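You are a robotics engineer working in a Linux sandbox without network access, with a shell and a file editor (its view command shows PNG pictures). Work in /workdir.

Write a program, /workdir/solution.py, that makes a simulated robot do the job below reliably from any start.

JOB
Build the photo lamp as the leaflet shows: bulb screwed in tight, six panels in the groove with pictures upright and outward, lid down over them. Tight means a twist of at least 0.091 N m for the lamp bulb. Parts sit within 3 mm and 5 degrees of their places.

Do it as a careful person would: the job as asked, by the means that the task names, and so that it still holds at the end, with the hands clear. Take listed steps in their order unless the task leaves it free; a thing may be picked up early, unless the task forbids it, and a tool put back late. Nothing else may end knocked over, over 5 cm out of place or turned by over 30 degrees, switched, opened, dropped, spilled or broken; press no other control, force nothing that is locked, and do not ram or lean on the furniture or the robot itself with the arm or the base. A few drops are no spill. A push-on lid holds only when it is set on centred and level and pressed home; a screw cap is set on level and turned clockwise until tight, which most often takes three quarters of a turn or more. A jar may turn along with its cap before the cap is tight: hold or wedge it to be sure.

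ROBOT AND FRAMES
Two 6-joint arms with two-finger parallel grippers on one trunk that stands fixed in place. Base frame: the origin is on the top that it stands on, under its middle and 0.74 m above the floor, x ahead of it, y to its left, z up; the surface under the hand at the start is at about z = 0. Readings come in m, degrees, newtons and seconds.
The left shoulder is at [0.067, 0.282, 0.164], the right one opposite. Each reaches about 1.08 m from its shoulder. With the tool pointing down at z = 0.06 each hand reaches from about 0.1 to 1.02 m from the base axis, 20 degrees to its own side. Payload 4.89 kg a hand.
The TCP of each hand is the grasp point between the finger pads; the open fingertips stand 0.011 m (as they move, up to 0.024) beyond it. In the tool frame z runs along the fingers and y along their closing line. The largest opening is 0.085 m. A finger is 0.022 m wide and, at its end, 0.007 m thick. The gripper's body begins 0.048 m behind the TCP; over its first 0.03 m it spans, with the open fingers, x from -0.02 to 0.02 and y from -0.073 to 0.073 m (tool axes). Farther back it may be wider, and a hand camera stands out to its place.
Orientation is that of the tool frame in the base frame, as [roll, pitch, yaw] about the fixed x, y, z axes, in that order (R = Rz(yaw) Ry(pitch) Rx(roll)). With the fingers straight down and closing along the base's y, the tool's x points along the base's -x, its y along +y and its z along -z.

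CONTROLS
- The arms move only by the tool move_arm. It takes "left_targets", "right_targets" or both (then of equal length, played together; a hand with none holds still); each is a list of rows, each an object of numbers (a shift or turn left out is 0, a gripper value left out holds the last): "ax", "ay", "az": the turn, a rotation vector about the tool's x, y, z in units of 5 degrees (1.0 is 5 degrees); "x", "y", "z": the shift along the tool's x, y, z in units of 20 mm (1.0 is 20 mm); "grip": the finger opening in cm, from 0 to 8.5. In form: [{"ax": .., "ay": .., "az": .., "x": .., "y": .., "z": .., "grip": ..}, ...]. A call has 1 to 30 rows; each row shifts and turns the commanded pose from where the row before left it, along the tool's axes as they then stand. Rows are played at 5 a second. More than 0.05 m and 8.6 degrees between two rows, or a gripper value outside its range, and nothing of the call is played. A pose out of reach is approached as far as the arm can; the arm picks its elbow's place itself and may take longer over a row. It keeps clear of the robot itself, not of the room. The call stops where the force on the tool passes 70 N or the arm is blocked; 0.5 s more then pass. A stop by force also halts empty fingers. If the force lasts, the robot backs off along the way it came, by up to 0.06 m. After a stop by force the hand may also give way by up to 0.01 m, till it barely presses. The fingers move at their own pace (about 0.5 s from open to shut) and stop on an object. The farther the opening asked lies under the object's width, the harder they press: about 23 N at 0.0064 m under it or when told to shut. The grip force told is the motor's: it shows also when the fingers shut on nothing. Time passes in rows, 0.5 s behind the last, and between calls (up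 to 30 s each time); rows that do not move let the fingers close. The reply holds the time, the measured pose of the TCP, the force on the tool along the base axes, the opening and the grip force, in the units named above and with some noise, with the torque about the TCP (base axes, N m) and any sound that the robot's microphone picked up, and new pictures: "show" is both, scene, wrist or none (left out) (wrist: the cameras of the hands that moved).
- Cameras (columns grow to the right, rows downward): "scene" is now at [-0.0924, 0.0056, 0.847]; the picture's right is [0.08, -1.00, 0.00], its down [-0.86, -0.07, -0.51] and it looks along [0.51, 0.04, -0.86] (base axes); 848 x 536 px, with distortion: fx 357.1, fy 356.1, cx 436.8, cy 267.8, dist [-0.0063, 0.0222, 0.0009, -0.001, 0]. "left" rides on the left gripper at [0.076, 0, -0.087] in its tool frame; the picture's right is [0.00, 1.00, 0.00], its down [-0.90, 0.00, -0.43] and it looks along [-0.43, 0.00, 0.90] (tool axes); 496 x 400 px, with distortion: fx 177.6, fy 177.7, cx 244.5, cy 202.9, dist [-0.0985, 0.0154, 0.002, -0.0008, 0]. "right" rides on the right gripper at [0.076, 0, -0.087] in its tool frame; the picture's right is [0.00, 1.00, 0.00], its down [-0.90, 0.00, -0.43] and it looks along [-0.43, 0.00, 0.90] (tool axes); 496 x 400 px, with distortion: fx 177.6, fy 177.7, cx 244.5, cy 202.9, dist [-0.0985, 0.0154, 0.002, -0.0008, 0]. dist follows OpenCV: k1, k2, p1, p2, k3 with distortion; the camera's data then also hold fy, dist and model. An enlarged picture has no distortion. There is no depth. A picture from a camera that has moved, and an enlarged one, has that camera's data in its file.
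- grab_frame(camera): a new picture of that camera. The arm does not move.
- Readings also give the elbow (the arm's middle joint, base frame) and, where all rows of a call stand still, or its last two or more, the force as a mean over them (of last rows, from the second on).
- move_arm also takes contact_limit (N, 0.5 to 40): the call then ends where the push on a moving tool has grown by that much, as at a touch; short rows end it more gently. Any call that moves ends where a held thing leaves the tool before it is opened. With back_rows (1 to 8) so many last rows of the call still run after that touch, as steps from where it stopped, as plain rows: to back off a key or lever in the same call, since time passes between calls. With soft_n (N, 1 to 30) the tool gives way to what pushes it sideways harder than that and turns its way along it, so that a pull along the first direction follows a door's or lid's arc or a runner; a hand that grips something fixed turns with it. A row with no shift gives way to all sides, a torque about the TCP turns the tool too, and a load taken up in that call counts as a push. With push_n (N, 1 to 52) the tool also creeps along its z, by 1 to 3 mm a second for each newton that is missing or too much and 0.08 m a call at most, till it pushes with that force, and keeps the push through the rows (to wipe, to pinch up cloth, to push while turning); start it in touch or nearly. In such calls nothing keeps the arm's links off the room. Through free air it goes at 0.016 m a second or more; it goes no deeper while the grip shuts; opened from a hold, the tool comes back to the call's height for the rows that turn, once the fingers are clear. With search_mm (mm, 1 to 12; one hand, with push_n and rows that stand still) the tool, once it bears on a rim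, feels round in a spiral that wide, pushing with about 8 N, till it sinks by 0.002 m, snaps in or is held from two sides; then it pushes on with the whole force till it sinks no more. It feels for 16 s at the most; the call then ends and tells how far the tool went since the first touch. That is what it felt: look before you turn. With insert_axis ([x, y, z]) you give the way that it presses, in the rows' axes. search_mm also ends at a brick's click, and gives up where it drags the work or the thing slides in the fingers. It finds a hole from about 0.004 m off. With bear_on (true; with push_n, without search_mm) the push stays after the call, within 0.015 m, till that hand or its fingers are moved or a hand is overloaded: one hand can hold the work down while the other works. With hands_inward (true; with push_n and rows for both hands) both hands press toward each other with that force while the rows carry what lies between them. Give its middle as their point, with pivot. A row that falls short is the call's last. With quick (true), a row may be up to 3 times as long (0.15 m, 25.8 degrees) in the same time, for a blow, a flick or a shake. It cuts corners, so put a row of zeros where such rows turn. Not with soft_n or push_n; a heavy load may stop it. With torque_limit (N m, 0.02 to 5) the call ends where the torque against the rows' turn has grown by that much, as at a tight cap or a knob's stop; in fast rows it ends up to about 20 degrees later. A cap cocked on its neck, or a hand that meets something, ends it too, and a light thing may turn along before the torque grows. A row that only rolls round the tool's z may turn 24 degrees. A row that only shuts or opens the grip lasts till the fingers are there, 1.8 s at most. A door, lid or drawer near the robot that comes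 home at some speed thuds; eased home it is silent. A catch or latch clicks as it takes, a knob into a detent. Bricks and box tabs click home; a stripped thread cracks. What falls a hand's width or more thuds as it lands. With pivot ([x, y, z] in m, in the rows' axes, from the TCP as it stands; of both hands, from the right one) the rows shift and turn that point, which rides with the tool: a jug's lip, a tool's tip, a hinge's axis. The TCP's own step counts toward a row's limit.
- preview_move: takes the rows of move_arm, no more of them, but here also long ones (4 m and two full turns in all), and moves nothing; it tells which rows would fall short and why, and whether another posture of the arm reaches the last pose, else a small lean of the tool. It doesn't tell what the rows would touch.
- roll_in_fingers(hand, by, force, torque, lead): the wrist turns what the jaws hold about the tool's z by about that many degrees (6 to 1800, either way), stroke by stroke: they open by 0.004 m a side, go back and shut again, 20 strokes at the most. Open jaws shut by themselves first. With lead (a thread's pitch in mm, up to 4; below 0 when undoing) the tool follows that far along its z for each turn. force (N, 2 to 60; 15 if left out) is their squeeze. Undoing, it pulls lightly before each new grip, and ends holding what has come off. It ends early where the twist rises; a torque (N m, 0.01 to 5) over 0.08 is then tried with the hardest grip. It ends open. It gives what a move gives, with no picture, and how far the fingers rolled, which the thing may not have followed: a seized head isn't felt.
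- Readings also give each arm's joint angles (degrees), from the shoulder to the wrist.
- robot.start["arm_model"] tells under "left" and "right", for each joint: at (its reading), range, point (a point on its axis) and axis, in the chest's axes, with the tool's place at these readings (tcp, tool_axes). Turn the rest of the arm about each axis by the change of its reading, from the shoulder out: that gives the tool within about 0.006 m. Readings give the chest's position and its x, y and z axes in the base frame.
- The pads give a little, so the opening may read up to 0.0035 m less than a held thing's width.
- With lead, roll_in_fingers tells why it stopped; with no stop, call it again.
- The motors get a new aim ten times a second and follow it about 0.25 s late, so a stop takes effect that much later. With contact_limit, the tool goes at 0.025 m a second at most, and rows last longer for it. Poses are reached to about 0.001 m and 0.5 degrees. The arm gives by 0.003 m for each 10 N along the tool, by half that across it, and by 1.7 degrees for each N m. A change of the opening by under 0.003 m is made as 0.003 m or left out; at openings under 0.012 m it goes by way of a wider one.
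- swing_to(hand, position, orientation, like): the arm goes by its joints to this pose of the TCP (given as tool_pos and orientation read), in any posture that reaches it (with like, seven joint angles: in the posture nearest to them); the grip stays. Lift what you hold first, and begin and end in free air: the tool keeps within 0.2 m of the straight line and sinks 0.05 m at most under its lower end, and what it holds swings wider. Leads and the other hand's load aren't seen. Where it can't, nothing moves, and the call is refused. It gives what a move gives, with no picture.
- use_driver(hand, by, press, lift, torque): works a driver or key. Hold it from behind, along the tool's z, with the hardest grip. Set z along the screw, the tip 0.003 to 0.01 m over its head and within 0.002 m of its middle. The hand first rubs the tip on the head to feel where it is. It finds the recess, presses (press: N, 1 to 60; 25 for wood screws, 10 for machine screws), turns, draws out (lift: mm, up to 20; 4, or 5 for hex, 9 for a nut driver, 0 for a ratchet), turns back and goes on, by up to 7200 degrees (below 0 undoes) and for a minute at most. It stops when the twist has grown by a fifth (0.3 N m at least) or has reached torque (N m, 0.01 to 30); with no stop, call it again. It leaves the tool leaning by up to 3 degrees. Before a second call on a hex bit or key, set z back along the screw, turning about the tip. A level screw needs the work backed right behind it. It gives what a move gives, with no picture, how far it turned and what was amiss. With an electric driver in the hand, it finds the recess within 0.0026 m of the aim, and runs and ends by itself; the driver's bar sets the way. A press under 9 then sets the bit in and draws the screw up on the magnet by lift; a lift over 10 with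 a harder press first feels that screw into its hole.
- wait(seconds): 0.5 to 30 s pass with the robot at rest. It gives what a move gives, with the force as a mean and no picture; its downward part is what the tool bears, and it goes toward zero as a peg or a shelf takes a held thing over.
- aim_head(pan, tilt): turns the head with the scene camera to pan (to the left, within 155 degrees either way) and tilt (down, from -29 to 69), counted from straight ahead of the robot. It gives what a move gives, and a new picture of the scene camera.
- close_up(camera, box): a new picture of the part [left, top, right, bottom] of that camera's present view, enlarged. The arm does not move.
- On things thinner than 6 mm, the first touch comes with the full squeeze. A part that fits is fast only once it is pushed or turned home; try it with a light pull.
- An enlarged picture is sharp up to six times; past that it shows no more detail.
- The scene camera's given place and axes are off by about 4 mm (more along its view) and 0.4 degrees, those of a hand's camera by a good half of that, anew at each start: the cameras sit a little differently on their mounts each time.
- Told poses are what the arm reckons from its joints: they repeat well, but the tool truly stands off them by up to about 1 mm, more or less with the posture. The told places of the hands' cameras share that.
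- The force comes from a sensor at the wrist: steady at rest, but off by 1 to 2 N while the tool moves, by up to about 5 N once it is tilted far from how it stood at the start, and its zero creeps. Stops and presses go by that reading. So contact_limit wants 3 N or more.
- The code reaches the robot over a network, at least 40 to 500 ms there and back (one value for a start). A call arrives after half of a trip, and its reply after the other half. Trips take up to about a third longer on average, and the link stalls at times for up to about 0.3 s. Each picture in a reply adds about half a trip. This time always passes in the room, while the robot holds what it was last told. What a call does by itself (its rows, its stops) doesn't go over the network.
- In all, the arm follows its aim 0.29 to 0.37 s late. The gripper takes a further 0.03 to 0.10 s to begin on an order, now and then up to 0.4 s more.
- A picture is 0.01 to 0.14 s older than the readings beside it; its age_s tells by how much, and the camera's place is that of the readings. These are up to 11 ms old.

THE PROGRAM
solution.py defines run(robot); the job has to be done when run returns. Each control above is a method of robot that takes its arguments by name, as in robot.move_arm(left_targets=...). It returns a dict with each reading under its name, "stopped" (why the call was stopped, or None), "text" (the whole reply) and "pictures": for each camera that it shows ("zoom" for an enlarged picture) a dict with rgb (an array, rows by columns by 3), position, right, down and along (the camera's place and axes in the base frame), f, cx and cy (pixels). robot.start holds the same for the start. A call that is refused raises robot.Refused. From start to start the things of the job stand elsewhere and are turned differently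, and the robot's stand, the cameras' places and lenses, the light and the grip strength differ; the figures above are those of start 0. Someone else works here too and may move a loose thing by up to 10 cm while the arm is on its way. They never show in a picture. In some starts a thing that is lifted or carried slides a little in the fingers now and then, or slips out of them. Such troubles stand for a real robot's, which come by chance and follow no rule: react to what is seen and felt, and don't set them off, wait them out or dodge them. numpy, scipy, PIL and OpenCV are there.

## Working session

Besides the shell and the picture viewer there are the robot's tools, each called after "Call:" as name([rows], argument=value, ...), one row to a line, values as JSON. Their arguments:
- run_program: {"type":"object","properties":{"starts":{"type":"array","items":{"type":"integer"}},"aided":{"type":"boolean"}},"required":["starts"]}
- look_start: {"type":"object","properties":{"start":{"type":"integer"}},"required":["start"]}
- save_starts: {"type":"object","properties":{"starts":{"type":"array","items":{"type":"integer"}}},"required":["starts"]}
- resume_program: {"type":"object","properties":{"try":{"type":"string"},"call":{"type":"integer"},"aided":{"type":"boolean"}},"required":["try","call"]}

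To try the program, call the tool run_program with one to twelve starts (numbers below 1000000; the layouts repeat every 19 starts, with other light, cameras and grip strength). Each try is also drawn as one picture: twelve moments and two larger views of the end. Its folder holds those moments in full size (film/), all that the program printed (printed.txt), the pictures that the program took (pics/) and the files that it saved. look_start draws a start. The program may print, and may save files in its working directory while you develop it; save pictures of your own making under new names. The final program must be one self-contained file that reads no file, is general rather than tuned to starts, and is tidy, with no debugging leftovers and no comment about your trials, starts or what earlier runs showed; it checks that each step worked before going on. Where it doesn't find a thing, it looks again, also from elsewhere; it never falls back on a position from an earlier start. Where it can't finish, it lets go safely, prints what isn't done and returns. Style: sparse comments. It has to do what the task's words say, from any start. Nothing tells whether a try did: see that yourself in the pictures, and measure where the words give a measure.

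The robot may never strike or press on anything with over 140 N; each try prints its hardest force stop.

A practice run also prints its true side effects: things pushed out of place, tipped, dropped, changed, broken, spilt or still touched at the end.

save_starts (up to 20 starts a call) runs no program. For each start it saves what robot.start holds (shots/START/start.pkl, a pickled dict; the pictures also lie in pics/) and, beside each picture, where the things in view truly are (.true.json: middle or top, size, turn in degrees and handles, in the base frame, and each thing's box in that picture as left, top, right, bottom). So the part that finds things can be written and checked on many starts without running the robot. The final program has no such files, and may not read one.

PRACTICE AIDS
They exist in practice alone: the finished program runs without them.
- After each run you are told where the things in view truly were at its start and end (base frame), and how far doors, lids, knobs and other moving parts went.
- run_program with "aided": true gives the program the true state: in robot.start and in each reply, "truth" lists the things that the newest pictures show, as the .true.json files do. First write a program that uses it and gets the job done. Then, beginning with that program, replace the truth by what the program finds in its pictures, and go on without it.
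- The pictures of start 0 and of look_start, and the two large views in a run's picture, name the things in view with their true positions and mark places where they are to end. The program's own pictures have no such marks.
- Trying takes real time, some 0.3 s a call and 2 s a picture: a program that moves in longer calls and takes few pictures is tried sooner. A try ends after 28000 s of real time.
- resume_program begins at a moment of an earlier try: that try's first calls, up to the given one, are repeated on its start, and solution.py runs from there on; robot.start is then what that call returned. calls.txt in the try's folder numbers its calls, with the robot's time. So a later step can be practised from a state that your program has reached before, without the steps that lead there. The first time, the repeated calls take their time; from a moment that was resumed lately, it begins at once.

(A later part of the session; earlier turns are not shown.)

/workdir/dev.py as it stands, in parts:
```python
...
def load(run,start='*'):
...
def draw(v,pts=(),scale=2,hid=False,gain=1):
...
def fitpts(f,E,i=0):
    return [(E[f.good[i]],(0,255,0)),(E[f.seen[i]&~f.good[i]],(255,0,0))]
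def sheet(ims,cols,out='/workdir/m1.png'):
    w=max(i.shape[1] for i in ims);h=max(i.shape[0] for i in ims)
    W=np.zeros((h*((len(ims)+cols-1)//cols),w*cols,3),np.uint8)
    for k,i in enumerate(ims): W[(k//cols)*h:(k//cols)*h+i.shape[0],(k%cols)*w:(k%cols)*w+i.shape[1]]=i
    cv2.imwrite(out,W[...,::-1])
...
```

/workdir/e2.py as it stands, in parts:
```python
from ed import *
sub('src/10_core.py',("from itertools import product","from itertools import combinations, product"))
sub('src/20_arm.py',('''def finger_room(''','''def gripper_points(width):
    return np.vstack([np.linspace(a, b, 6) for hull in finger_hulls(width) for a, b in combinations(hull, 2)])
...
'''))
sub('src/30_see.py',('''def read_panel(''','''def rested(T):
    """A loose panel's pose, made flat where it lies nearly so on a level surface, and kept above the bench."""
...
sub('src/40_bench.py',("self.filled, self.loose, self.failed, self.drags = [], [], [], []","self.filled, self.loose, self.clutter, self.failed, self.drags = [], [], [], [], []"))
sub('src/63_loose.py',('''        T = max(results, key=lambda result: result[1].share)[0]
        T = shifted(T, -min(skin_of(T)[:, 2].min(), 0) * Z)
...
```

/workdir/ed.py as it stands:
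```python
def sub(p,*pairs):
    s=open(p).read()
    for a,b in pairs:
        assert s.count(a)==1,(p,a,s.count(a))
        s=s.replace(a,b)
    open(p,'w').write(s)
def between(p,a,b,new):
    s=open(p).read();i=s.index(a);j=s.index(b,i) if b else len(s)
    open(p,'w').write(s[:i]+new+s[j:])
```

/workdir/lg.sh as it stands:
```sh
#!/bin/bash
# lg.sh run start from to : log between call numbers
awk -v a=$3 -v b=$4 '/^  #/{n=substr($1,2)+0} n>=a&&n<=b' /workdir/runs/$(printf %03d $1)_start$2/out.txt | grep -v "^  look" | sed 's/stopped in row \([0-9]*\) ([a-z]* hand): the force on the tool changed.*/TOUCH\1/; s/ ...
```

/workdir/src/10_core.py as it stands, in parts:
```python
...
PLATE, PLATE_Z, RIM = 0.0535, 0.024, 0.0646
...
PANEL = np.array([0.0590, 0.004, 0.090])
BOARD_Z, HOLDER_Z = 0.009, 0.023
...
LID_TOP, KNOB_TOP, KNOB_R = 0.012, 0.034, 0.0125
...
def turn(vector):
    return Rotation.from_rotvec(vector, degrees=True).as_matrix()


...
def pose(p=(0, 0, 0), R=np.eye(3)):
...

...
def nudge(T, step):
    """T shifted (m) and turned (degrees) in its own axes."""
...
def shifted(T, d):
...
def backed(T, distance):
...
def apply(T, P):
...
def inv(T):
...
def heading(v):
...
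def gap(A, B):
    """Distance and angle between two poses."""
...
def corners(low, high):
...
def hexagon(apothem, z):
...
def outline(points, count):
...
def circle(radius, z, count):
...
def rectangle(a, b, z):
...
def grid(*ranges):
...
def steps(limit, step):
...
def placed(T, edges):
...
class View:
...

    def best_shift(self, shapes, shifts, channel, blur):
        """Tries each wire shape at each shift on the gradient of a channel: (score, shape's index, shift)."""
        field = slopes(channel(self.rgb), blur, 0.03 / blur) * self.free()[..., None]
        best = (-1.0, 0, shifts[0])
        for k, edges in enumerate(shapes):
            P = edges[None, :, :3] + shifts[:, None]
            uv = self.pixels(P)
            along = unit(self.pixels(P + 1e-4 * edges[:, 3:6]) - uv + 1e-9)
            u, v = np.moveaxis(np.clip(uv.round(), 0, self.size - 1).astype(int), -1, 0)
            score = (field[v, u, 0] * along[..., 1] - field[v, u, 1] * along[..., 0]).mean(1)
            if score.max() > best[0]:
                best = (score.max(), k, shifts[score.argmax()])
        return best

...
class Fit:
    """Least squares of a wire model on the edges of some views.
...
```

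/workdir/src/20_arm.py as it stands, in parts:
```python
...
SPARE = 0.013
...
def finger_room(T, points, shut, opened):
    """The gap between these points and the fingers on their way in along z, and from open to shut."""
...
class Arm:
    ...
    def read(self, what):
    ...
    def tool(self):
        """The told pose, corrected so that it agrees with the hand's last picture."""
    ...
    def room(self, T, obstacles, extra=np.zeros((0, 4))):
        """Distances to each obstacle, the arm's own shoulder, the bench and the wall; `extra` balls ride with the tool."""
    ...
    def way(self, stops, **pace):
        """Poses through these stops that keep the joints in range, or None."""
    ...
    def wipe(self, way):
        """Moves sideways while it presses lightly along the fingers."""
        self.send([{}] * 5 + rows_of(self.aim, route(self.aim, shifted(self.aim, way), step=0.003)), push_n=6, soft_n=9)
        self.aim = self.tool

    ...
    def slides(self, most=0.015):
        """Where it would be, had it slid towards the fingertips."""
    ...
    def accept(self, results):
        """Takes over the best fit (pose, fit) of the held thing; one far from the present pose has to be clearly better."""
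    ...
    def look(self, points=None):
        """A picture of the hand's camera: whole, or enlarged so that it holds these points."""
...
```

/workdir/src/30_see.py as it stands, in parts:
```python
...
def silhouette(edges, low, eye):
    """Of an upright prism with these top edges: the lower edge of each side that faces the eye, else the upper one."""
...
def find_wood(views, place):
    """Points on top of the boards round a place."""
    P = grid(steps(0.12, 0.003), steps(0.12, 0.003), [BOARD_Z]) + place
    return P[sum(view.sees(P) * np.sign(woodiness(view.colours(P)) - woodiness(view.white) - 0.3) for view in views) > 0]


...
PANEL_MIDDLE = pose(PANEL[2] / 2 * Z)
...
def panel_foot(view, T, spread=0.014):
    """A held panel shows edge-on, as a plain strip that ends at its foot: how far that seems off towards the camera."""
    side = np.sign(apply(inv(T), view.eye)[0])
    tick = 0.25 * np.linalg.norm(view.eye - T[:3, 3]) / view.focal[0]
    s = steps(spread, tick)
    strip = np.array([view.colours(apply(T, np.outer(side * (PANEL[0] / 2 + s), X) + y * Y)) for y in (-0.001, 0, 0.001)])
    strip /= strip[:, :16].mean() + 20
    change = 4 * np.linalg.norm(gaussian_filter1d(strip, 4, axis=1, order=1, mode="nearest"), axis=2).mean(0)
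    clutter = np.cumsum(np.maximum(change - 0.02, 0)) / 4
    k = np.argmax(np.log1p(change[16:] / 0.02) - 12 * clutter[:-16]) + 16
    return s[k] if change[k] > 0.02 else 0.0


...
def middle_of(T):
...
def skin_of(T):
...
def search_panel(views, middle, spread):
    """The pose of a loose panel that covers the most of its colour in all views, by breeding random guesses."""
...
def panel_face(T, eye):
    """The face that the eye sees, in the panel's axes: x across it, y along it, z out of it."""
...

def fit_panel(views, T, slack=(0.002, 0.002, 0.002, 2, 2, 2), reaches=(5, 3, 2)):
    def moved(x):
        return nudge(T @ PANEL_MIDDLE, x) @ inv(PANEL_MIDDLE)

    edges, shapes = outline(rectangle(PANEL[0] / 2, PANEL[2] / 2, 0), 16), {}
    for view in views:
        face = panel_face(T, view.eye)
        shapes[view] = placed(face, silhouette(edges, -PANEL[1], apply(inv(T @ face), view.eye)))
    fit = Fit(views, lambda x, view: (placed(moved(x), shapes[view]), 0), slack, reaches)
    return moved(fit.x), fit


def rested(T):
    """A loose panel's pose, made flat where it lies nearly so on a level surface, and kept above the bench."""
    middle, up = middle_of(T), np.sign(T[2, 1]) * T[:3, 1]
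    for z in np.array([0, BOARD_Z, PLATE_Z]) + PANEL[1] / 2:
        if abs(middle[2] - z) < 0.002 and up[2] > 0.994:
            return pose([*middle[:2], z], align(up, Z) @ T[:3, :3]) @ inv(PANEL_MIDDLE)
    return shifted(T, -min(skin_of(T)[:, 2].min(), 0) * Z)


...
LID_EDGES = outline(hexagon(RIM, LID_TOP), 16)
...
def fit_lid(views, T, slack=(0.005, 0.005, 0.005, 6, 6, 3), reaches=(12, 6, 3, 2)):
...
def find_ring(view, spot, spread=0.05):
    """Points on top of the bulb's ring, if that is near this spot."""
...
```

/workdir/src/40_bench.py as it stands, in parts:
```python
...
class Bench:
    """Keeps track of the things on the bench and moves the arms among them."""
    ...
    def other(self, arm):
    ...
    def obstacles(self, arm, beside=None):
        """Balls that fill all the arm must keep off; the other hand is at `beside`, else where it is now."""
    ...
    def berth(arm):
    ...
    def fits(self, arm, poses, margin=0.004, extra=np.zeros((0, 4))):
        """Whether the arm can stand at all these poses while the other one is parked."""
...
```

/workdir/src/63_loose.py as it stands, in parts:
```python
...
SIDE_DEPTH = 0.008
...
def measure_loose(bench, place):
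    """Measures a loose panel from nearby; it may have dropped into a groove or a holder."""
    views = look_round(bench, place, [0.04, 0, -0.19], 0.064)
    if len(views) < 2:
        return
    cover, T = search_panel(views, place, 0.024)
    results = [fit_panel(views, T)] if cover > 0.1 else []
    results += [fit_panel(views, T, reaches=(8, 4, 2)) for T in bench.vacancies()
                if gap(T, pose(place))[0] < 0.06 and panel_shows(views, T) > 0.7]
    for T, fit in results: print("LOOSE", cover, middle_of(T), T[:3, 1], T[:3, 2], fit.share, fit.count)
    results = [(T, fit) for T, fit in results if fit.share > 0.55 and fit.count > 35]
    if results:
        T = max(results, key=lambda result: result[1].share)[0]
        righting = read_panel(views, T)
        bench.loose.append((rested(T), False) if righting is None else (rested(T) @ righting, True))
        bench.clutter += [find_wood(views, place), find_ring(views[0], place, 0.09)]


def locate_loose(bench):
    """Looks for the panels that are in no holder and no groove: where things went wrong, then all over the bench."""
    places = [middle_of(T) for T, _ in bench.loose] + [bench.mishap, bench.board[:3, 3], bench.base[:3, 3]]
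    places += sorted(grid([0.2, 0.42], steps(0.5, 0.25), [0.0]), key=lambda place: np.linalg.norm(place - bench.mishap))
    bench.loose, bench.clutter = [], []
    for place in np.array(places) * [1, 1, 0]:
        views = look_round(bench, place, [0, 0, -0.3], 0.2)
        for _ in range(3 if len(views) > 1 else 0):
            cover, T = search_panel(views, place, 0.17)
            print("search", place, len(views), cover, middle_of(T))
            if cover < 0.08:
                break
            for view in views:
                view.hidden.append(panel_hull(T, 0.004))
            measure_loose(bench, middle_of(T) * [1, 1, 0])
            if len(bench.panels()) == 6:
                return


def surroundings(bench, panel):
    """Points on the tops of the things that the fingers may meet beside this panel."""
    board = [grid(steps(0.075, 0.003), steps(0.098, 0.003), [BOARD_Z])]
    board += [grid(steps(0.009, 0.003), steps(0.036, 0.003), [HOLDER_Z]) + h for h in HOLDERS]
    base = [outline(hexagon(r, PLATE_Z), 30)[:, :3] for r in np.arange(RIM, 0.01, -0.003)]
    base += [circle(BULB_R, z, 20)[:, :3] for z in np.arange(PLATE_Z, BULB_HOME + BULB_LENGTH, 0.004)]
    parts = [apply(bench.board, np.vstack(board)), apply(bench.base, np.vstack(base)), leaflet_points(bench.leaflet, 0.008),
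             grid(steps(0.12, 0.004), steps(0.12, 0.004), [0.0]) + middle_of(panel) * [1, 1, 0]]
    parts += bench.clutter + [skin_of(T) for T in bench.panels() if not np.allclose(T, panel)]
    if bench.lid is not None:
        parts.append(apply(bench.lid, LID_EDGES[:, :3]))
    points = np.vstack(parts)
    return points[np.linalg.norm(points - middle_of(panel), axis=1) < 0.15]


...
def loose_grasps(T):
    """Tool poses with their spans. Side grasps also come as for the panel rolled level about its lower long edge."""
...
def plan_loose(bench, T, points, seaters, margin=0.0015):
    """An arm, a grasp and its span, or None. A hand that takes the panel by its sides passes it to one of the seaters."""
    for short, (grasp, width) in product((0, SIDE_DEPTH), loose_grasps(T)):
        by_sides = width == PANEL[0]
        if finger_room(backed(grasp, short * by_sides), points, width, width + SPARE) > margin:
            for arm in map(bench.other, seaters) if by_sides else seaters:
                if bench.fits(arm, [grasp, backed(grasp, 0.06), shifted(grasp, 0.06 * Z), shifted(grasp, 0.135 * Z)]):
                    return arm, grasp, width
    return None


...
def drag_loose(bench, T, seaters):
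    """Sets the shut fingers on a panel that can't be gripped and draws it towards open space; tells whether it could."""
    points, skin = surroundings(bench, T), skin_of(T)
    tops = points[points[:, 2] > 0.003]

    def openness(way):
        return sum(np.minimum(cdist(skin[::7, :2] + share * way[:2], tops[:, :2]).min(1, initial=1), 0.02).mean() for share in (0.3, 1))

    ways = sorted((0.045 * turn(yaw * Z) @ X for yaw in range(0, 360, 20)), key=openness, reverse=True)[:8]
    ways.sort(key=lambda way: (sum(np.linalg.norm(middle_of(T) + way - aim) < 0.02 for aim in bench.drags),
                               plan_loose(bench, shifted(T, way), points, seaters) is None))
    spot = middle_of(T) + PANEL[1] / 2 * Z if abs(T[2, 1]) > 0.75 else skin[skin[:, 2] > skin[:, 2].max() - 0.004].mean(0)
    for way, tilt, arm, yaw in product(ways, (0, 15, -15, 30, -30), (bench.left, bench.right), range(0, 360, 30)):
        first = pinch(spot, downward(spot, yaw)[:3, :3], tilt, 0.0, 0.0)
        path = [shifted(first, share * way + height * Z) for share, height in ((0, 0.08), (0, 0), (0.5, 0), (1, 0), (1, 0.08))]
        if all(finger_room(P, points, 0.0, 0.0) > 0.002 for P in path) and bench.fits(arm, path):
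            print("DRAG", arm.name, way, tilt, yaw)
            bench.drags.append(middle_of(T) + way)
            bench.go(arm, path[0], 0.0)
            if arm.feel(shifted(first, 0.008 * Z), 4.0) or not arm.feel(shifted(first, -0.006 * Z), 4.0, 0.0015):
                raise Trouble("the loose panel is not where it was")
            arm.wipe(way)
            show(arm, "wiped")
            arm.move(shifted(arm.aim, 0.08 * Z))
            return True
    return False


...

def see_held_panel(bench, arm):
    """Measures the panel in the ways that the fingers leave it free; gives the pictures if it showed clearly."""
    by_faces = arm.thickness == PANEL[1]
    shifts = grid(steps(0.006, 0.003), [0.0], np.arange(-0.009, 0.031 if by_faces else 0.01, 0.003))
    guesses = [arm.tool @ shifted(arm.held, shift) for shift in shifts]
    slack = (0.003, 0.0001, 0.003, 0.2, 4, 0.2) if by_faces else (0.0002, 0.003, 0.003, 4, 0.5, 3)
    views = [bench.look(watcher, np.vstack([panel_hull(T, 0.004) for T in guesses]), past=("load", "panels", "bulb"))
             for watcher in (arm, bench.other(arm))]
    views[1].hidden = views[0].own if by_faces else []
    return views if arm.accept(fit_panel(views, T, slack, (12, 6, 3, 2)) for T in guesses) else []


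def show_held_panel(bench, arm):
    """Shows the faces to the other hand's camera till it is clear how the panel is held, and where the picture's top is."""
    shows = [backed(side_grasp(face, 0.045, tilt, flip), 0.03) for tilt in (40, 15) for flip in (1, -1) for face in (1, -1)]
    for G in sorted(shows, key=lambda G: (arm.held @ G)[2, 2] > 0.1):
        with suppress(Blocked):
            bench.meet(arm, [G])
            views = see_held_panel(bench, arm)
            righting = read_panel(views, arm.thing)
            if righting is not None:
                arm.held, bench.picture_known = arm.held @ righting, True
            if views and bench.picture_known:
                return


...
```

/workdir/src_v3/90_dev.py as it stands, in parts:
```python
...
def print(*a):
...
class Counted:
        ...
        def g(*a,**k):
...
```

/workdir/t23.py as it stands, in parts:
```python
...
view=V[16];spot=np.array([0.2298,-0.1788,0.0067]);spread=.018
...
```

```bash
cd /workdir; grep "look\|#3[5-7][0-9] \|held\|Trouble\|sideways\|PANEL" runs/035_start71/out.txt | awk '/PANEL/{n++} n==4' | head -24 | cut -c1-130
```

```text
PANEL 5 left 1 [  0. 180.   0.]
  #350 go l t 721.1 [0.2265, 0.0283, 0.1402] err [ 0.4  0.2 -0.5] [-0.1 -0.1 -0. ] F [-0.1, 0.8, -0.3] T 0.01 w 0.0249 0.1  
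  look 76 left
  #353 go l t 724.0 [0.2265, 0.0281, 0.1321] err [ 0.2  0.4 -0.9] [-0.1 -0.   0.2] F [-0.3, 0.4, -0.8] T 0.0 w 0.0249 0.1  
  #354 go l t 727.9 [0.2266, 0.0278, 0.0722] err [ 0.3  0.5 -1.1] [ 0.  -0.1 -0. ] F [-0.5, 0.3, -0.4] T 0.0 w 0.0249 0.1  
  #355 grip l t 729.3 [0.2266, 0.0278, 0.0724] err [ 0.3  0.5 -0.9] [ 0.  -0.1 -0. ] F [-0.4, 0.2, -0.2] T 0.01 w 0.0039 22.4  
  #356 go l t 732.1 [0.226, 0.0283, 0.1956] err [-0.3  0.9 -0.7] [ 0.1 -0.1 -0. ] F [-0.6, 0.3, -1.2] T -0.02 w 0.0039 22.4  
  #357 go l t 733.4 [0.1991, 0.0284, 0.1952] err [-0.2  0.6 -1.1] [ 0.  -0.1 -0. ] F [0.5, 0.2, -0.6] T -0.01 w 0.0039 22.4  
  look 77 left
sideways [ 0.001 -0.299] 0.7166666666666667 43
held panel 0.0
  #360 go l t 741.5 [0.2931, -0.1627, 0.195] err [-0.3  0.8 -0.9] [ 0.2 -0.   0.1] F [0.0, 0.4, -1.3] T -0.01 w 0.0039 22.1  
  look 78 left
  #363 go l t 744.1 [0.2939, -0.1644, 0.1875] err [-0.1  0.3 -0.9] [ 0.3 -0.1 -0.2] F [-0.3, 0.3, -0.6] T 0.02 w 0.0039 21.9  
  #364 go l t 748.0 [0.2948, -0.1653, 0.1338] err [0. 0. 0.] [0. 0. 0.] F [0.4, 0.2, -0.1] T -0.01 w 0.0039 22.2 stopped in row 16
  #365 go l t 749.1 [0.2944, -0.165, 0.1536] err [-0.4  0.3 -0.2] [0.1 0.1 0. ] F [-0.4, 0.5, -0.9] T -0.02 w 0.0039 21.8  
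  #366 go l t 750.1 [0.2975, -0.1667, 0.154] err [-0.2  0.9  0.2] [0.2 0.  0.1] F [-0.4, 0.4, -1.2] T -0.02 w 0.0039 22.4  
  #367 go l t 751.8 [0.2973, -0.1667, 0.1458] err [0. 0. 0.] [0. 0. 0.] F [0.0, -0.1, 0.3] T 0.02 w 0.0039 22.3 stopped in row 5 (
Trouble with panel 3 of 6: the panel does not find the base's rim
  look 79 left
  look 80 right
  #372 go l t 756.9 [0.2973, -0.1669, 0.2064] err [ 0.  -0.2  0.6] [0.1 0.1 0. ] F [0.5, 0.6, -1.8] T -0.02 w 0.0039 21.9  
  #373 go l t 761.5 [0.2995, -0.0503, 0.1793] err [-0.1 -0.  -0.2] [-0.1 -0.1 -0.2] F [-0.4, -4.6, 0.7] T 0.03 w 0.0039 22.6  
  #374 go r t 766.6 [0.2993, -0.1549, 0.219] err [-0.7 -0.1  0.8] [ 0.1  0.4 -0.1] F [-0.1, -3.2, 0.4] T -0.05 w 0.0851 0.1  
```

```bash
cd /workdir; cat > t31.py <<'E'
from dev import *
V=load(35,71)
ims=[draw(V[i],scale=1) for i in (76,77,78,79)]
for i in (81,82,83,84):
    v=V[i];g=V[i-1+i%2];ims.append(draw(v,[(outline(apply(g.tool@g.held,[[-.0295,0,0],[.0295,0,0],[.0295,0,.09],[-.0295,0,.09]]),12),(0,255,0))] if g.held is not None else [],scale=1))
sheet(ims,4)
E
python t31.py;  ./lg.sh 35 71 372 410 165 | awk '/LOOSE|PLAN|loose|Trouble|TOUCH|STOP|DRAG|wiped|held|PASS|stands|foot|REGRIP|grip [lr]/' | cut -c1-125 | head -20
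```

```text
held panel [-2.0184 -0.2543 -0.0739] [-0.3143 1.4096 -0.2271] 0.3780 31
held panel [0.1355 -0.023 0.6741] [-0.3587 0.5206 -0.0082] 0.4512 37
held panel [-7.2389 -0.6493 -23.8601] [-0.8962 0.2587 -0.2794] 0.4239 39
held panel [4.469 -0.1487 0.7218] [-0.5667 -2.661 0.214] 0.5384 42
REGRIP
 #407 go l [0.2988,-0.1672,0.1467] err [0. 0. 0.] [0. 0. 0.] F [0.1,0.5,-0.1] T 0.0 w 0.0039 22.1 TOUCH22
stands 59.0710 [0.333 1.1309 59.6843]
Trouble with panel 3 of 6: the panel does not find the base's rim
```

View /workdir/m1.png

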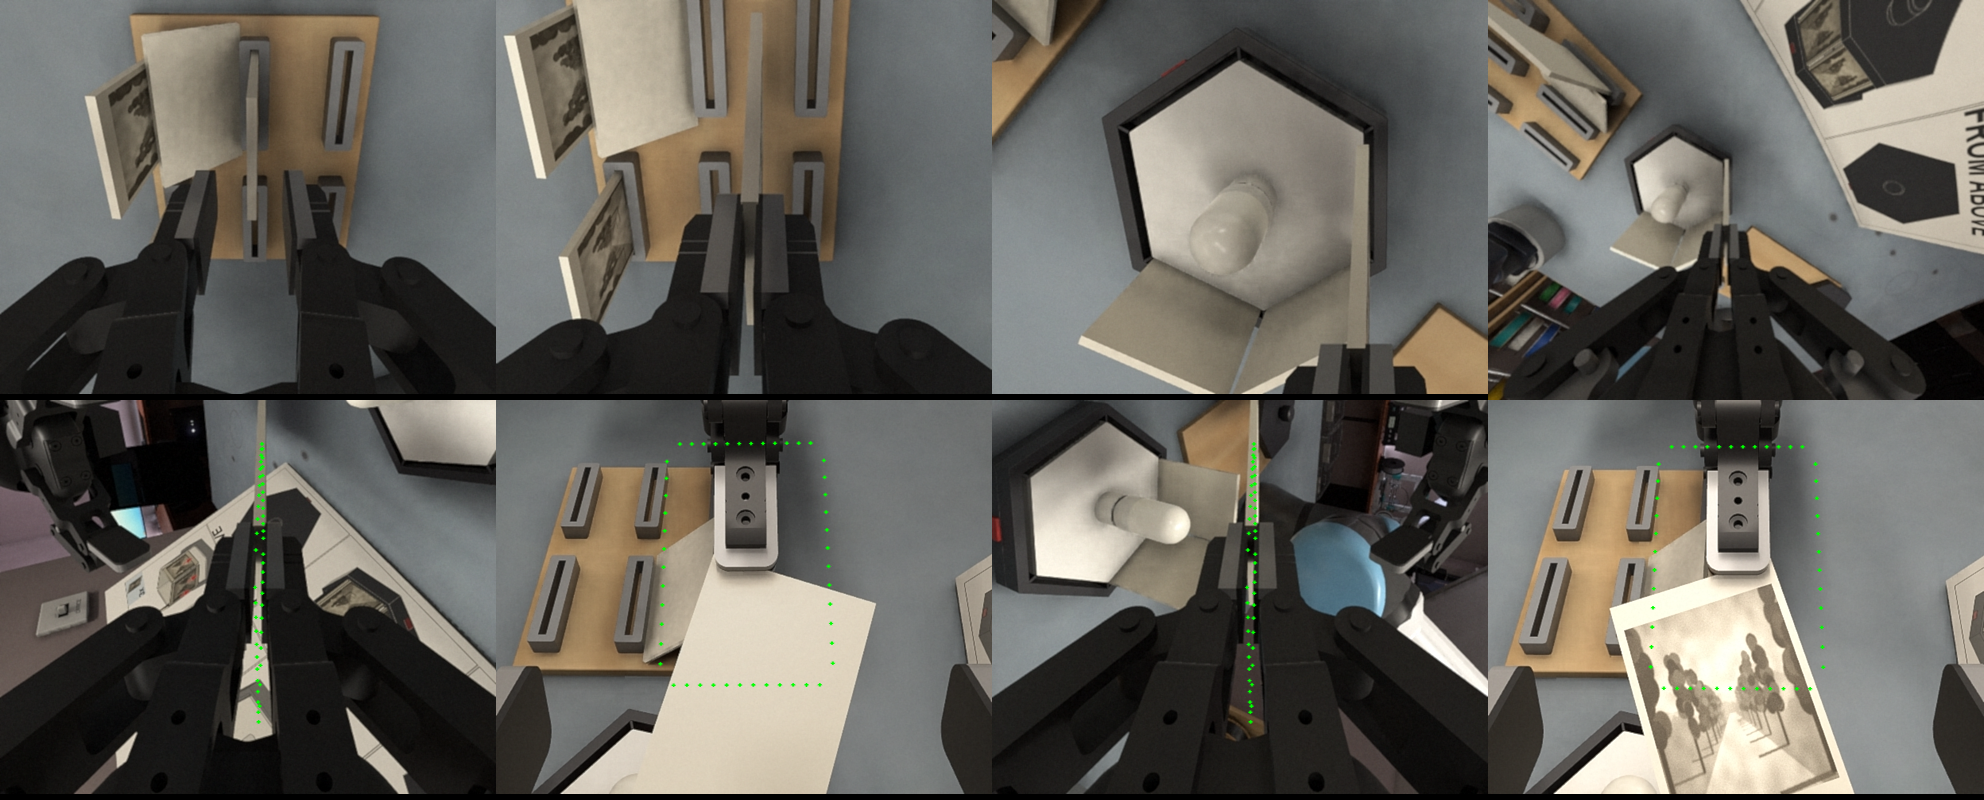

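```bash
cd /workdir; cat > t35.py <<'E'
from dev import *
import re
from multiprocessing import Pool
def job(d):
    run,start=int(d.split('/')[-1][:3]),d.split('start')[-1]
    V=load(run,start);out=[]
    L=open(d+'/out.txt').read()
    for i,v in enumerate(V):
        if v.held is not None and .003<v.width<.005 and v.dist is None and v.tool[2,2]<-.8 and v.state['base'] is not None:
            T=v.tool@v.held
            if T[2,2]<.99: continue
            nxt=L.split('  look %d '%i)[1].split('  look')[0]
            kind='pick' if 'sideways' in nxt else 'seat' if nxt.split('\n')[1].startswith('base') else 'regrip' if 'held panel' in nxt and T[2,3]<.05 else None
            if kind: out.append((kind,run,start,i,panel_foot(v,T),re.findall(r'stands (\S+)|foot \[[^\]]* (\S+) ?\]',nxt)[:1]))
    return out
with Pool(4) as p:
    R=sum(p.map(job,sorted(glob.glob('/workdir/runs/02[79]*')+glob.glob('/workdir/runs/03[0125]*'))),[])
for kind in ('pick','seat','regrip'):
    r=[x for x in R if x[0]==kind];print(kind,len(r),'none:',[x[1:4]+(x[5],) for x in r if x[4]==0.0 and isinstance(x[4],float) and not isinstance(x[4],np.floating)])
    print('   big',[(x[1],x[2],round(x[4]*1000,1),[a[:5] for a in (x[5] or [()])[0] if a]) for x in r if abs(x[4])>.006][:30])
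E
python t35.py
```

```text
pick 283 none: [(35, '71', 77, [])]
   big [(27, '26', 9.7, []), (31, '53', 8.7, []), (32, '64', 6.4, [])]
seat 316 none: [(35, '71', 78, [('', '58.087')]), (35, '71', 89, [('59.07109662201046', '')]), (35, '71', 104, [('60.30579569744057', '')]), (35, '71', 119, [('61.48214157692086', '')])]
   big [(35, '69', -7.0, ['-0.75'])]
regrip 87 none: []
   big []
```

```bash
cd /workdir; cat > e3.py <<'E'
from ed import *
sub('src/30_see.py',("    return s[k] if change[k] > 0.02 else 0.0\n","    return s[k] if change[k] > 0.02 else spread\n"))
sub('src/10_core.py',("def best_shift(self, shapes, shifts, channel, blur):","def best_shift(self, shapes, shifts, channel, blur, signed=True):"),
("""            score = (field[v, u, 0] * along[..., 1] - field[v, u, 1] * along[..., 0]).mean(1)
""","""            rise = field[v, u, 0] * along[..., 1] - field[v, u, 1] * along[..., 0]
            score = (rise if signed else np.abs(rise)).mean(1)
"""))
between('src/30_see.py','def fit_panel','def rested','''def panel_outline(T, eye):
    face = panel_face(T, eye)
    edges = outline(rectangle(PANEL[0] / 2, PANEL[2] / 2, 0), 16)
    return placed(face, silhouette(edges, -PANEL[1], apply(inv(T @ face), eye)))


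def fit_panel(views, T, slack=(0.002, 0.002, 0.002, 2, 2, 2), reaches=(5, 3, 2)):
    def moved(x):
        return nudge(T @ PANEL_MIDDLE, x) @ inv(PANEL_MIDDLE)

    shapes = {view: panel_outline(T, view.eye) for view in views}
    fit = Fit(views, lambda x, view: (placed(moved(x), shapes[view]), 0), slack, reaches)
    return moved(fit.x), fit


''')
E
python e3.py; cat > t36.py <<'E'
from dev import *
import re,time
from multiprocessing import Pool
def pick(results,thing):
    return max(results,key=lambda r:r[1].share-15*min(gap(r[0],thing)[0],.008))
def job(d):
    run,start=int(d.split('/')[-1][:3]),d.split('start')[-1]
    L=open(d+'/out.txt').read();V=None;out=[]
    for m in list(re.finditer(r'  look (\d+) \w+\n  look \d+ \w+\nheld panel \[',L))[:14]:
        V=V or load(run,start);i=int(m[1]);views=V[i:i+2];v=views[0]
        by_faces=v.width<.03;tool,held=v.tool,v.held;thing=tool@held
        views[1].hidden=views[0].own if by_faces else []
        slack=(0.003,0.0001,0.003,0.2,4,0.2) if by_faces else (0.0002,0.003,0.003,4,0.5,3)
        shifts=grid(steps(0.006,0.003),[0.0],np.arange(-0.009,0.031 if by_faces else 0.01,0.003))
        old=pick([fit_panel(views,tool@shifted(held,s),slack,(12,6,3,2)) for s in shifts],thing)
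        shifts=grid(steps(0.03,0.002),[0.0],np.arange(-0.01,0.06,0.002))@tool[:3,:3].T
        found=[]
        for a in steps(30,3):
            T=tool@pose(R=turn(a*Y))@held
            sc,_,s=views[1].best_shift([placed(T,panel_outline(T,views[1].eye))],shifts,brightness,2.5,False)
            found.append((sc,shifted(T,s)))
        found.sort(key=lambda f:-f[0])
        new=pick([fit_panel(views,T,slack,(12,6,3,2)) for _,T in found[:4]],thing)
        both=pick([old,new],thing)
        if both is new and gap(old[0],new[0])[0]>.002 or old[1].share<.6 or (by_faces and gap(old[0],new[0])[0]>.002):
            out.append('%d %s v%d faces %d old %.2f n%d d%.1f | new %.2f n%d d%.1f a%.0f sc %.2f %s'%(run,start,i,by_faces,old[1].share,old[1].count,1000*gap(old[0],thing)[0],new[1].share,new[1].count,1000*gap(new[0],thing)[0],gap(new[0],thing)[1],found[0][0],'TAKEN' if both is new else ''))
        else: out.append('')
    return out
with Pool(4) as p:
    R=sum(p.map(job,sorted(glob.glob('/workdir/runs/03[1257]*')),1),[])
print(len(R));print('\n'.join(r for r in R if r))
E
time python t36.py
```

```text
121
31 44 v44 faces 0 old 0.53 n61 d0.6 | new 0.35 n32 d17.5 a9 sc 0.62 
31 57 v31 faces 0 old 0.59 n66 d2.2 | new 0.53 n60 d2.2 a3 sc 0.77 
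32 64 v39 faces 0 old 0.71 n61 d3.9 | new 0.72 n62 d4.0 a3 sc 0.78 TAKEN
32 64 v41 faces 0 old 0.69 n60 d0.4 | new 0.76 n65 d3.4 a4 sc 0.86 TAKEN
32 64 v43 faces 0 old 0.70 n59 d16.3 | new 0.82 n69 d4.1 a8 sc 0.64 TAKEN
35 71 v81 faces 1 old 0.38 n31 d2.2 | new 0.60 n48 d50.1 a18 sc 0.41 TAKEN
35 71 v83 faces 1 old 0.41 n34 d0.8 | new 0.80 n63 d50.6 a18 sc 0.45 TAKEN
35 71 v85 faces 1 old 0.43 n37 d14.4 | new 0.64 n50 d49.9 a18 sc 0.41 TAKEN
35 71 v87 faces 1 old 0.53 n45 d15.3 | new 0.84 n67 d50.9 a18 sc 0.43 TAKEN
35 71 v92 faces 1 old 0.44 n40 d20.8 | new 0.62 n48 d51.7 a21 sc 0.43 TAKEN
35 71 v94 faces 1 old 0.45 n37 d2.6 | new 0.68 n57 d41.3 a25 sc 0.45 TAKEN
35 71 v96 faces 1 old 0.39 n32 d3.4 | new 0.59 n46 d53.9 a25 sc 0.42 TAKEN
35 71 v98 faces 1 old 0.46 n36 d2.3 | new 0.49 n46 d26.1 a25 sc 0.42 
35 71 v100 faces 1 old 0.37 n31 d2.8 | new 0.55 n43 d54.1 a25 sc 0.44 TAKEN
35 71 v102 faces 1 old 0.42 n36 d2.8 | new 0.69 n53 d53.9 a25 sc 0.47 TAKEN
35 71 v107 faces 1 old 0.46 n38 d35.2 | new 0.66 n50 d53.6 a25 sc 0.42 TAKEN
35 71 v109 faces 1 old 0.41 n32 d2.3 | new 0.65 n53 d43.2 a28 sc 0.44 TAKEN
real	3m18.181s
user	6m5.852s
sys	0m9.773s
```

```bash
cd /workdir; cat > e4.py <<'E'
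from ed import *
between('src/63_loose.py','def see_held_panel','def show_held_panel','''def see_held_panel(bench, arm):
    """Measures the panel, which may have slid or swung round in the fingers; gives the pictures if it showed clearly."""
    by_faces = arm.thickness == PANEL[1]
    space = np.vstack([apply(T, corners([-0.05, -0.004, -0.01], [0.05, 0.004, 0.1])) for T in arm.slides(0.05 if by_faces else 0.01)])
    own, side = views = [bench.look(watcher, space, past=("load", "panels", "bulb")) for watcher in (arm, bench.other(arm))]
    side.hidden = own.own if by_faces else []
    shifts = grid(steps(0.03, 0.002), [0.0], np.arange(-0.01, 0.06, 0.002)) @ arm.tool[:3, :3].T
    matches = []
    for T in (arm.tool @ pose(R=turn(swing * Y)) @ arm.held for swing in steps(30, 3)):
        score, _, shift = side.best_shift([placed(T, panel_outline(T, side.eye))], shifts, brightness, 2.5, signed=False)
        matches.append((score, shifted(T, shift)))
    guesses = [T for _, T in sorted(matches, key=lambda match: match[0])[-4:]]
    guesses += [arm.tool @ shifted(arm.held, shift) for shift in grid(steps(0.006, 0.003), [0.0], steps(0.009, 0.003))]
    slack = (0.003, 0.0001, 0.003, 0.2, 4, 0.2) if by_faces else (0.0002, 0.003, 0.003, 4, 0.5, 3)
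    return views if arm.accept(fit_panel(views, T, slack, (12, 6, 3, 2)) for T in guesses) else []


''')
sub('src/63_loose.py',("        parts.append(apply(bench.lid, LID_EDGES[:, :3]))","        parts.append(apply(bench.lid, np.vstack([disc(LID_TOP), circle(KNOB_R, KNOB_TOP, 20)[:, :3]])))"),
('''    base = [outline(hexagon(r, PLATE_Z), 30)[:, :3] for r in np.arange(RIM, 0.01, -0.003)]
    base += [circle(''','''    base = [disc(PLATE_Z)] + [circle('''),
('''may meet beside this panel."""
''','''may meet beside this panel."""
    def disc(z):
        return np.vstack([outline(hexagon(r, z), 30)[:, :3] for r in np.arange(RIM, 0.01, -0.003)])

'''))
E
python e4.py;  ./lg.sh 35 70 166 200 150 | awk '/LOOSE|PLAN|loose|Trouble|TOUCH|STOP|DRAG|wiped|held|PASS|grip [lr]/' | tail -9; ./lg.sh 35 70 350 445 150 | awk '/LOOSE|PLAN|loose|Trouble|TOUCH|STOP|DRAG|wiped|held|PASS|grip [lr]/' | head -30
```

```text
PLAN left 0.059 [-0. 0.01 0.082] [0.0013 -0.0581 -0.9983] True 0.0015
 #194 go l [0.2052,-0.0277,0.0179] err [0. 0. 0.] [0. 0. 0.] F [0.8,-0.1,1.1] T 0.0 w 0.0725 0.5 TOUCH13
 #196 grip l [0.2051,-0.0276,0.0205] err [-0.1 -0.1 -0.4] [0. 0. 0.] F [0.3,1.2,-0.7] T -0.01 w 0.0631 0.0 
 #197 go l [0.2053,-0.0278,0.02] err [0. 0. 0.] [0. 0. 0.] F [0.7,1.0,0.2] T -0.01 w 0.0631 0.3 TOUCH3
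loose grasp [0.7701 0.391 -4.2588] [0.7,1.0,0.2]
 #198 grip l [0.2059,-0.0284,0.0244] err [0.6 -0.6 4.4] [-0.7 -0.6 0.1] F [0.1,0.2,2.6] T -0.01 w 0.0468 0.0 STOP1 the held thing left the tool; the c
 #199 grip l [0.2059,-0.0284,0.0243] err [0.6 -0.6 4.3] [-0.7 -0.6 0.1] F [0.7,-0.3,0.3] T -0.02 w 0.0727 0.1 
Trouble with panel 2 of 6: the fingers missed the panel
FAIL run fit_a_panel fetch_loose take pick_loose close_on
 #357 go l [0.2743,-0.0724,0.0743] err [0. 0. 0.] [0. 0. 0.] F [1.2,1.1,0.2] T -0.01 w 0.004 38.3 TOUCH17
 #358 grip l [0.2743,-0.0724,0.0743] err [0. 0. 0.] [0. 0. 0.] F [0.6,1.1,-0.3] T 0.0 w 0.0161 0.1 
LOOSE 0.7667 [0.233 -0.0027 0.0025] [0.0237 -0.0154 0.9996] [0.4855 0.8742 0.0019] 0.8024 130
DRAG left [-0.045 0. 0.] 15 150
 #381 go l [0.2276,0.0002,0.0302] err [0. 0. 0.] [0. 0. 0.] F [0.7,1.1,0.1] T -0.05 w 0.0 32.2 TOUCH8
 #382 wiped l [0.1851,-0.0008,0.0298] err [0. 0. 0.] [0. 0. 0.] F [4.2,2.6,10.7] T -0.05 w 0.0 33.0 
LOOSE 0.9262 [0.1894 -0.0035 0.0026] [-0.0376 0.0158 0.9992] [0.4846 0.8747 0.0044] 0.7968 153
PLAN left 0.059 [-0. 0.01 0.018] [0.0376 -0.0158 -0.9992] True 0.0015
 #406 go l [0.2025,0.0203,0.0175] err [0. 0. 0.] [0. 0. 0.] F [0.7,1.2,1.0] T 0.0 w 0.0725 0.1 TOUCH10
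 #408 grip l [0.2024,0.0201,0.0204] err [0. -0.2 -0.1] [0. 0.4 0.] F [0.7,0.9,-1.2] T -0.02 w 0.0631 0.1 
 #409 go l [0.2025,0.0203,0.0197] err [0. 0. 0.] [0. 0. 0.] F [1.3,0.6,0.1] T -0.01 w 0.0631 0.3 TOUCH3
loose grasp [0.4073 0.3854 -7.0089] [1.3,0.6,0.1]
 #410 grip l [0.2022,0.0197,0.0245] err [-0.3 -0.6 4.8] [-0.1 -0.2 -0.1] F [-0.5,1.7,11.5] T 0.0 w 0.0451 5.7 
 #411 grip l [0.202,0.0197,0.0248] err [-0.5 -0.6 5.1] [-0.2 -0.2 -0.1] F [0.5,0.2,-0.8] T -0.01 w 0.0732 0.0 
Trouble with panel 6 of 6: the fingers missed the panel
FAIL run fit_a_panel fetch_loose take pick_loose close_on
LOOSE 0.9251 [0.1949 -0.0079 0.0021] [0.018 0.0091 0.9998] [-0.5014 -0.865 0.0169] 0.7395 142
PLAN left 0.059 [0. 0.01 0.072] [-0.018 -0.0091 -0.9998] True 0.0015
 #438 go l [0.1815,-0.0318,0.0163] err [0. 0. 0.] [0. 0. 0.] F [-0.4,0.6,1.1] T -0.02 w 0.0725 0.1 TOUCH11
 #440 grip l [0.1816,-0.0317,0.0194] err [0.1 0.1 0.1] [0.1 0.2 -0.] F [0.0,0.8,-0.6] T 0.0 w 0.0631 0.0 
 #441 go l [0.1816,-0.0318,0.019] err [0. 0. 0.] [0. 0. 0.] F [-0.2,0.6,0.2] T 0.0 w 0.0631 0.1 TOUCH3
loose grasp [-0.2402 0.1697 -6.2857] [-0.2,0.6,0.2]
 #442 grip l [0.182,-0.0322,0.0199] err [0.4 -0.4 0.9] [-0.1 -0.1 0.] F [2.1,0.0,2.6] T 0.0 w 0.0595 42.7 
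 #443 grip l [0.182,-0.0322,0.0199] err [0.4 -0.4 0.9] [-0.1 -0.1 0.] F [2.2,0.0,2.3] T 0.01 w 0.0595 42.7 
```

```bash
cd /workdir; cat > e5.py <<'E'
from ed import *
sub('src/20_arm.py',("shifted(self.aim, way), step=0.003)","shifted(self.aim, way), step=np.linalg.norm(way) / 24)"))
sub('src/30_see.py',("P = grid(steps(0.12, 0.003), steps(0.12, 0.003), [BOARD_Z]) + place","P = grid(steps(0.21, 0.003), steps(0.21, 0.003), [BOARD_Z]) + place"))
sub('src/63_loose.py',("        bench.clutter += [find_wood(views, place), find_ring(views[0], place, 0.09)]","        bench.clutter.append(find_ring(views[0], place, 0.09))"),
("""            measure_loose(bench, middle_of(T) * [1, 1, 0])
""","""            bench.clutter.append(find_wood(views, middle_of(T) * [1, 1, 0]))
            measure_loose(bench, middle_of(T) * [1, 1, 0])
"""),
("grid(steps(0.12, 0.004), steps(0.12, 0.004), [0.0])","grid(steps(0.2, 0.004), steps(0.2, 0.004), [0.0])"),
("axis=1) < 0.15]","axis=1) < 0.21]"),
("""    for short, (grasp, width) in product((0, SIDE_DEPTH), loose_grasps(T)):
""","""    points = points[np.linalg.norm(points - middle_of(T), axis=1) < 0.15]
    for short, (grasp, width) in product((0, SIDE_DEPTH), loose_grasps(T)):
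"""),
("for share in (0.3, 1))","for share in (0.2, 0.6, 1))"),
("    ways = sorted((0.045 * turn(yaw * Z) @ X for yaw in range(0, 360, 20)), key=openness, reverse=True)[:8]\n",
 "    ways = [turn(yaw * Z) @ X for yaw in range(0, 360, 20)]\n    ways = [way for length in (0.045, 0.1) for way in sorted(length * np.array(ways), key=openness, reverse=True)[:6]]\n"))
E
python e5.py; cat > t37.py <<'E'
from dev import *
import time
class R: pass
def bench_of(run,start,n,vi):
    d,arms,_=pickle.load(open(glob.glob(f'runs/{run:03d}_start{start}')[0]+f'/state{n}.pkl','rb'))
    b=Bench.__new__(Bench);b.__dict__.update(d)
    for k,x in arms.items():
        a=Arm.__new__(Arm);a.__dict__.update(x);setattr(b,k,a)
    return b
b=bench_of(35,69,434,0);V=load(35,69)
far,near=V[87:90],V[90:93]
print([v.tool[:3,3] for v in V[86:94]])
cover,T=search_panel(near,np.array([.4186,-.162,0]),.024);T=rested(fit_panel(near,T)[0]);b.loose=[(T,True)];b.clutter=[find_wood(far,middle_of(T)*[1,1,0])]
P=surroundings(b,T);tops=P[P[:,2]>.003];print(len(P),len(tops))
seaters=[b.left,b.right];skin=skin_of(T)
def openness(way): return sum(np.minimum(cdist(skin[::7,:2]+s*way[:2],tops[:,:2]).min(1,initial=1),.02).mean() for s in (.2,.6,1))
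ways=[turn(y*Z)@X for y in range(0,360,20)]
for L in (.045,.1):
  for w in sorted(L*np.array(ways),key=openness,reverse=True)[:6]:
    t=time.time();print(w,round(openness(w)*1000,1),plan_loose(b,shifted(T,w),P,seaters) is not None,round(time.time()-t,1))
im=np.full((600,600,3),255,np.uint8)
for p in tops: cv2.circle(im,(int(300-(p[1]+.16)*1400),int(300-(p[0]-.42)*1400)),2,(int(min(p[2]*4000,255)),100,0),-1)
for p in skin: cv2.circle(im,(int(300-(p[1]+.16)*1400),int(300-(p[0]-.42)*1400)),2,(0,0,255),-1)
sheet([im,draw(far[0],[(b.clutter[0][::2],(0,255,0))],scale=1)],2)
E
python t37.py
```

```text
[array([ 0.2959, -0.0167,  0.2038]), array([ 0.2954, -0.0158,  0.3003]), array([ 0.2951, -0.016 ,  0.2999]), array([ 0.2954, -0.0162,  0.3   ]), array([ 0.4092, -0.2002,  0.1904]), array([ 0.4469, -0.1335,  0.1897]), array([ 0.381 , -0.1522,  0.19  ]), array([ 0.4178, -0.1628,  0.3   ])]
19092 10540
[-0.0078  0.0443  0.    ] 59.1 False 0.1
[-0.0078 -0.0443  0.    ] 59.1 False 0.1
[-0.0225  0.039   0.    ] 57.4 False 0.1
[-0.0225 -0.039   0.    ] 56.8 False 0.1
[0.0078 0.0443 0.    ] 54.5 False 0.1
[ 0.0078 -0.0443  0.    ] 54.5 False 0.1
[-0.0174  0.0985  0.    ] 55.1 False 0.1
[-0.0174 -0.0985  0.    ] 52.1 False 0.1
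[0.0174 0.0985 0.    ] 49.6 False 0.1
[ 0.0174 -0.0985  0.    ] 49.0 False 0.1
[-0.05    0.0866  0.    ] 44.7 False 0.1
[-0.05   -0.0866  0.    ] 41.7 False 0.1
```

```bash
cd /workdir; cat >> t37.py <<'E'
print(b.leaflet[:3,3],heading(b.leaflet[:3,0]))
for grasp,width in loose_grasps(T)[:4]:
    ob=b.obstacles(b.right,b.berth(b.left));r=b.right.room(grasp,ob)
    print(grasp[:3,3],finger_room(backed(grasp,SIDE_DEPTH),P,width,width+SPARE),b.fits(b.right,[grasp]),r.min(),r.argmin(),len(r),ob[min(r.argmin(),len(ob)-1)])
E
python t37.py | tail -5
```

```text
[ 0.456 -0.056  0.   ] 0.0
[ 0.4186 -0.1622  0.012 ] -0.011607874729439416 False -0.01908555394233998 399 567 [ 0.486 -0.156  0.075  0.012]
[ 0.4186 -0.1622  0.012 ] -0.011607874729439416 False -0.01908555394233998 399 567 [ 0.486 -0.156  0.075  0.012]
[ 0.4184 -0.1492  0.012 ] -0.011471774275804647 False -0.018310300915169792 399 567 [ 0.486 -0.156  0.075  0.012]
[ 0.4184 -0.1492  0.012 ] -0.011471774275804647 False -0.018310300915169792 399 567 [ 0.486 -0.156  0.075  0.012]
```

```bash
cd /workdir; cat > t38.py <<'E'
import glob,re
for d in sorted(glob.glob('runs/02[4-9]*')+glob.glob('runs/03*')):
    try: L=open(d+'/out.txt').read().split('\n')
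    except: continue
    for i,l in enumerate(L):
        if 'slipped out' in l and l.startswith('Trouble') and not any('FALLEN (' in x for x in L[i-3:i]):
            go=[x for x in L[:i] if x.startswith('  #')]
            k=max(j for j,x in enumerate(go) if ' grip ' in x and float(x.split(' w ')[1].split()[1])>10)
            t=lambda x: float(x.split(' t ')[1].split()[0]); p=lambda x: x.split('[')[1].split(']')[0]
            print(d[5:],l[13:28],'dt %.1f'%(t(go[-1])-t(go[k])),'calls',len(go)-1-k,p(go[-1]),L[i+1][-50:].replace(' play follow follow check_hold',''))
E
python t38.py
```

```text
024_start6 panel 5 of 6: t dt 4.4 calls 2 0.3225, 0.2547, 0.1952 anel pick_panel move
029_start38 panel 4 of 6: t dt 19.1 calls 5 0.299, -0.0494, 0.1797 panel meet go travel
029_start38 panel 5 of 6: t dt 2.7 calls 1 0.1979, 0.274, 0.1822 t_a_panel pick_panel
029_start48 panel 6 of 6: t dt 2.7 calls 1 0.2931, 0.062, 0.1695 t_a_panel pick_panel
030_start44 panel 1 of 6: t dt 5.6 calls 2 0.2484, 0.2154, 0.202 panel meet go travel
030_start53 panel 1 of 6: t dt 2.9 calls 1 0.2312, 0.1671, 0.1949 t_a_panel pick_panel
030_start53 the lid: the li dt 6.1 calls 2 0.2754, -0.0987, 0.1747 d seat_lid go travel
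030_start55 panel 5 of 6: t dt 4.2 calls 2 0.2691, 0.2219, 0.1954 anel pick_panel move
031_start44 panel 5 of 6: t dt 2.7 calls 1 0.3509, 0.254, 0.1905 t_a_panel pick_panel
031_start53 panel 6 of 6: t dt 2.9 calls 1 0.3553, 0.0864, 0.1952 t_a_panel pick_panel
031_start55 panel 5 of 6: t dt 2.3 calls 1 0.2992, 0.123, 0.1655 t_a_panel pick_panel
032_start64 panel 5 of 6: t dt 7.1 calls 3 0.3167, 0.0608, 0.2039 seat_panel go travel
035_start71 panel 2 of 6: t dt 2.8 calls 1 0.2269, 0.1281, 0.195 t_a_panel pick_panel
035_start71 panel 2 of 6: t dt 3.5 calls 1 0.2272, 0.1284, 0.2003 oose take pick_loose
035_start71 panel 3 of 6: t dt 408.1 calls 76 0.299, -0.0497, 0.179 panel meet go travel
```

```bash
cd /workdir; ./lg.sh 35 66 30 60 150 | grep "bulb\|ring\|BULB" | cut -c1-140; ./lg.sh 35 67 595 620 150 | grep "lid\|LID\|pressed"; grep -h "LID CHECK" runs/02[79]*/out.txt runs/03*/out.txt | awk '{print substr($NF,1,4)}' | sort | tr '\n' ' '; grep -B12 "LID CHECK" runs/035_start67/out.txt | grep look
```

```text
bulb guesses [(0.87,array([0.363 ,-0.2546,0.0077])),(0.17,array([0.2631,-0.1955,0.01])),(0.16,array([0.4158,-0.2453,0.0101])),(0.14,array([0
bulb near [0.323 -0.2566 0.0077] 0.8512 [0.3597 -0.2523 0.0238] [-0.9992 -0.0395 0.0082]
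ring 0.2288 [0.306 -0.2546 0.]
BULB right neck 0.0
bulb fit [-0. 0.0017 0.0002 0.1207 0.5041] 0.9677 [0.3266 -0.2553 0.0241] [-0.9993 -0.0374 -0.0006]
bulb fit [0.0001 -0.0001 -0. -0.1384 0.4669] 0.4435 [0.3266 -0.2552 0.024] [-0.9992 -0.0398 -0.0088]
Trouble with the bulb: the bulb has moved
FAIL run fit_the_bulb pick_bulb
CHECKPOINT 48 the bulb
bulb guesses [(0.86,array([0.2872,-0.2864,0.0134])),(0.16,array([0.2662,-0.1936,0.0101])),(0.15,array([0.2681,-0.2189,0.0223])),(0.09,array(
bulb near [0.2482 -0.2779 0.0134] 0.8624 [0.2867 -0.2858 0.0229] [-0.9678 0.2506 0.024]
ring 0.6445 [0.2392 -0.2399 0.]
BULB right neck 14.9999
bulb fit [0.0022 0.0011 0.0008 -0.0873 0.2267] 0.9193 [0.2537 -0.2783 0.0215] [-0.9683 0.2492 0.02]
bulb fit [-0.0002 -0.0001 -0.0002 0.0599 0.2245] 0.8548 [0.2538 -0.2783 0.0217] [-0.9681 0.2502 0.0161]
held lid [0.472 -0.1146 -0.4585] [0.347 -0.5992 -0.3613] 0.8023 69
lid depth 7.1935 [-0.542 -0.2577]
pressed 7.4971 [0.3296 -0.0162]
under lid [0.461 1.2239] 0.6226 33
under lid [-0.2603 -0.3247] 0.8545 47
under lid [0.7884 -0.3042] 0.7454 41
LID CHECK [-0.629 0.9683 0.6596] [-0.146 0.5098 0.1332] 0.5153
0.51 0.57 0.58 0.62 0.64 0.65 0.65 0.66 0.66 0.66 0.67 0.67 0.68 0.68 0.68 0.7 0.70 0.71 0.71 0.71 0.73 0.73 0.74 0.75 0.75 0.76 0.76 0.76 0.77 0.79 0.81 0.81 0.82 0.82 0.82 0.83 0.84 0.85 0.94 0.95 0.96 0.97 0.98 0.98 1.0   look 114 right
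  look 115 right
  look 116 right
```

```bash
cd /workdir; cat > t31.py <<'E'
from dev import *
V=load(35,67);views=V[114:117];T=views[0].state['lid']
for v in views: v.hidden=[]
T,fit=fit_lid(views,T,reaches=(10,4,2));print(fit.share,fit.count,T[:3,3])
ims=[]
for i,v in enumerate(views):
    E=placed(T,np.vstack([silhouette(LID_EDGES,0,apply(inv(T),v.eye)),circle(0.011,KNOB_TOP,24)]))
    ims.append(draw(v,fitpts(fit,E,i),scale=1.3))
sheet(ims,3)
for d in ([.004,0,0],[0,.008,0],[0,0,.008],[.015,0,0]):
    print(d,fit_lid(views,shifted(T,np.array(d)),(1e-5,)*3+(.01,)*3,(2,))[1].share)
E
python t31.py
```

```text
0.7270194986072424 261 [ 0.2485 -0.0825  0.0948]
[0.004, 0, 0] 0.08426966292134831
[0, 0.008, 0] 0.21902017291066284
[0, 0, 0.008] 0.2034383954154728
[0.015, 0, 0] 0.07917888563049853
```

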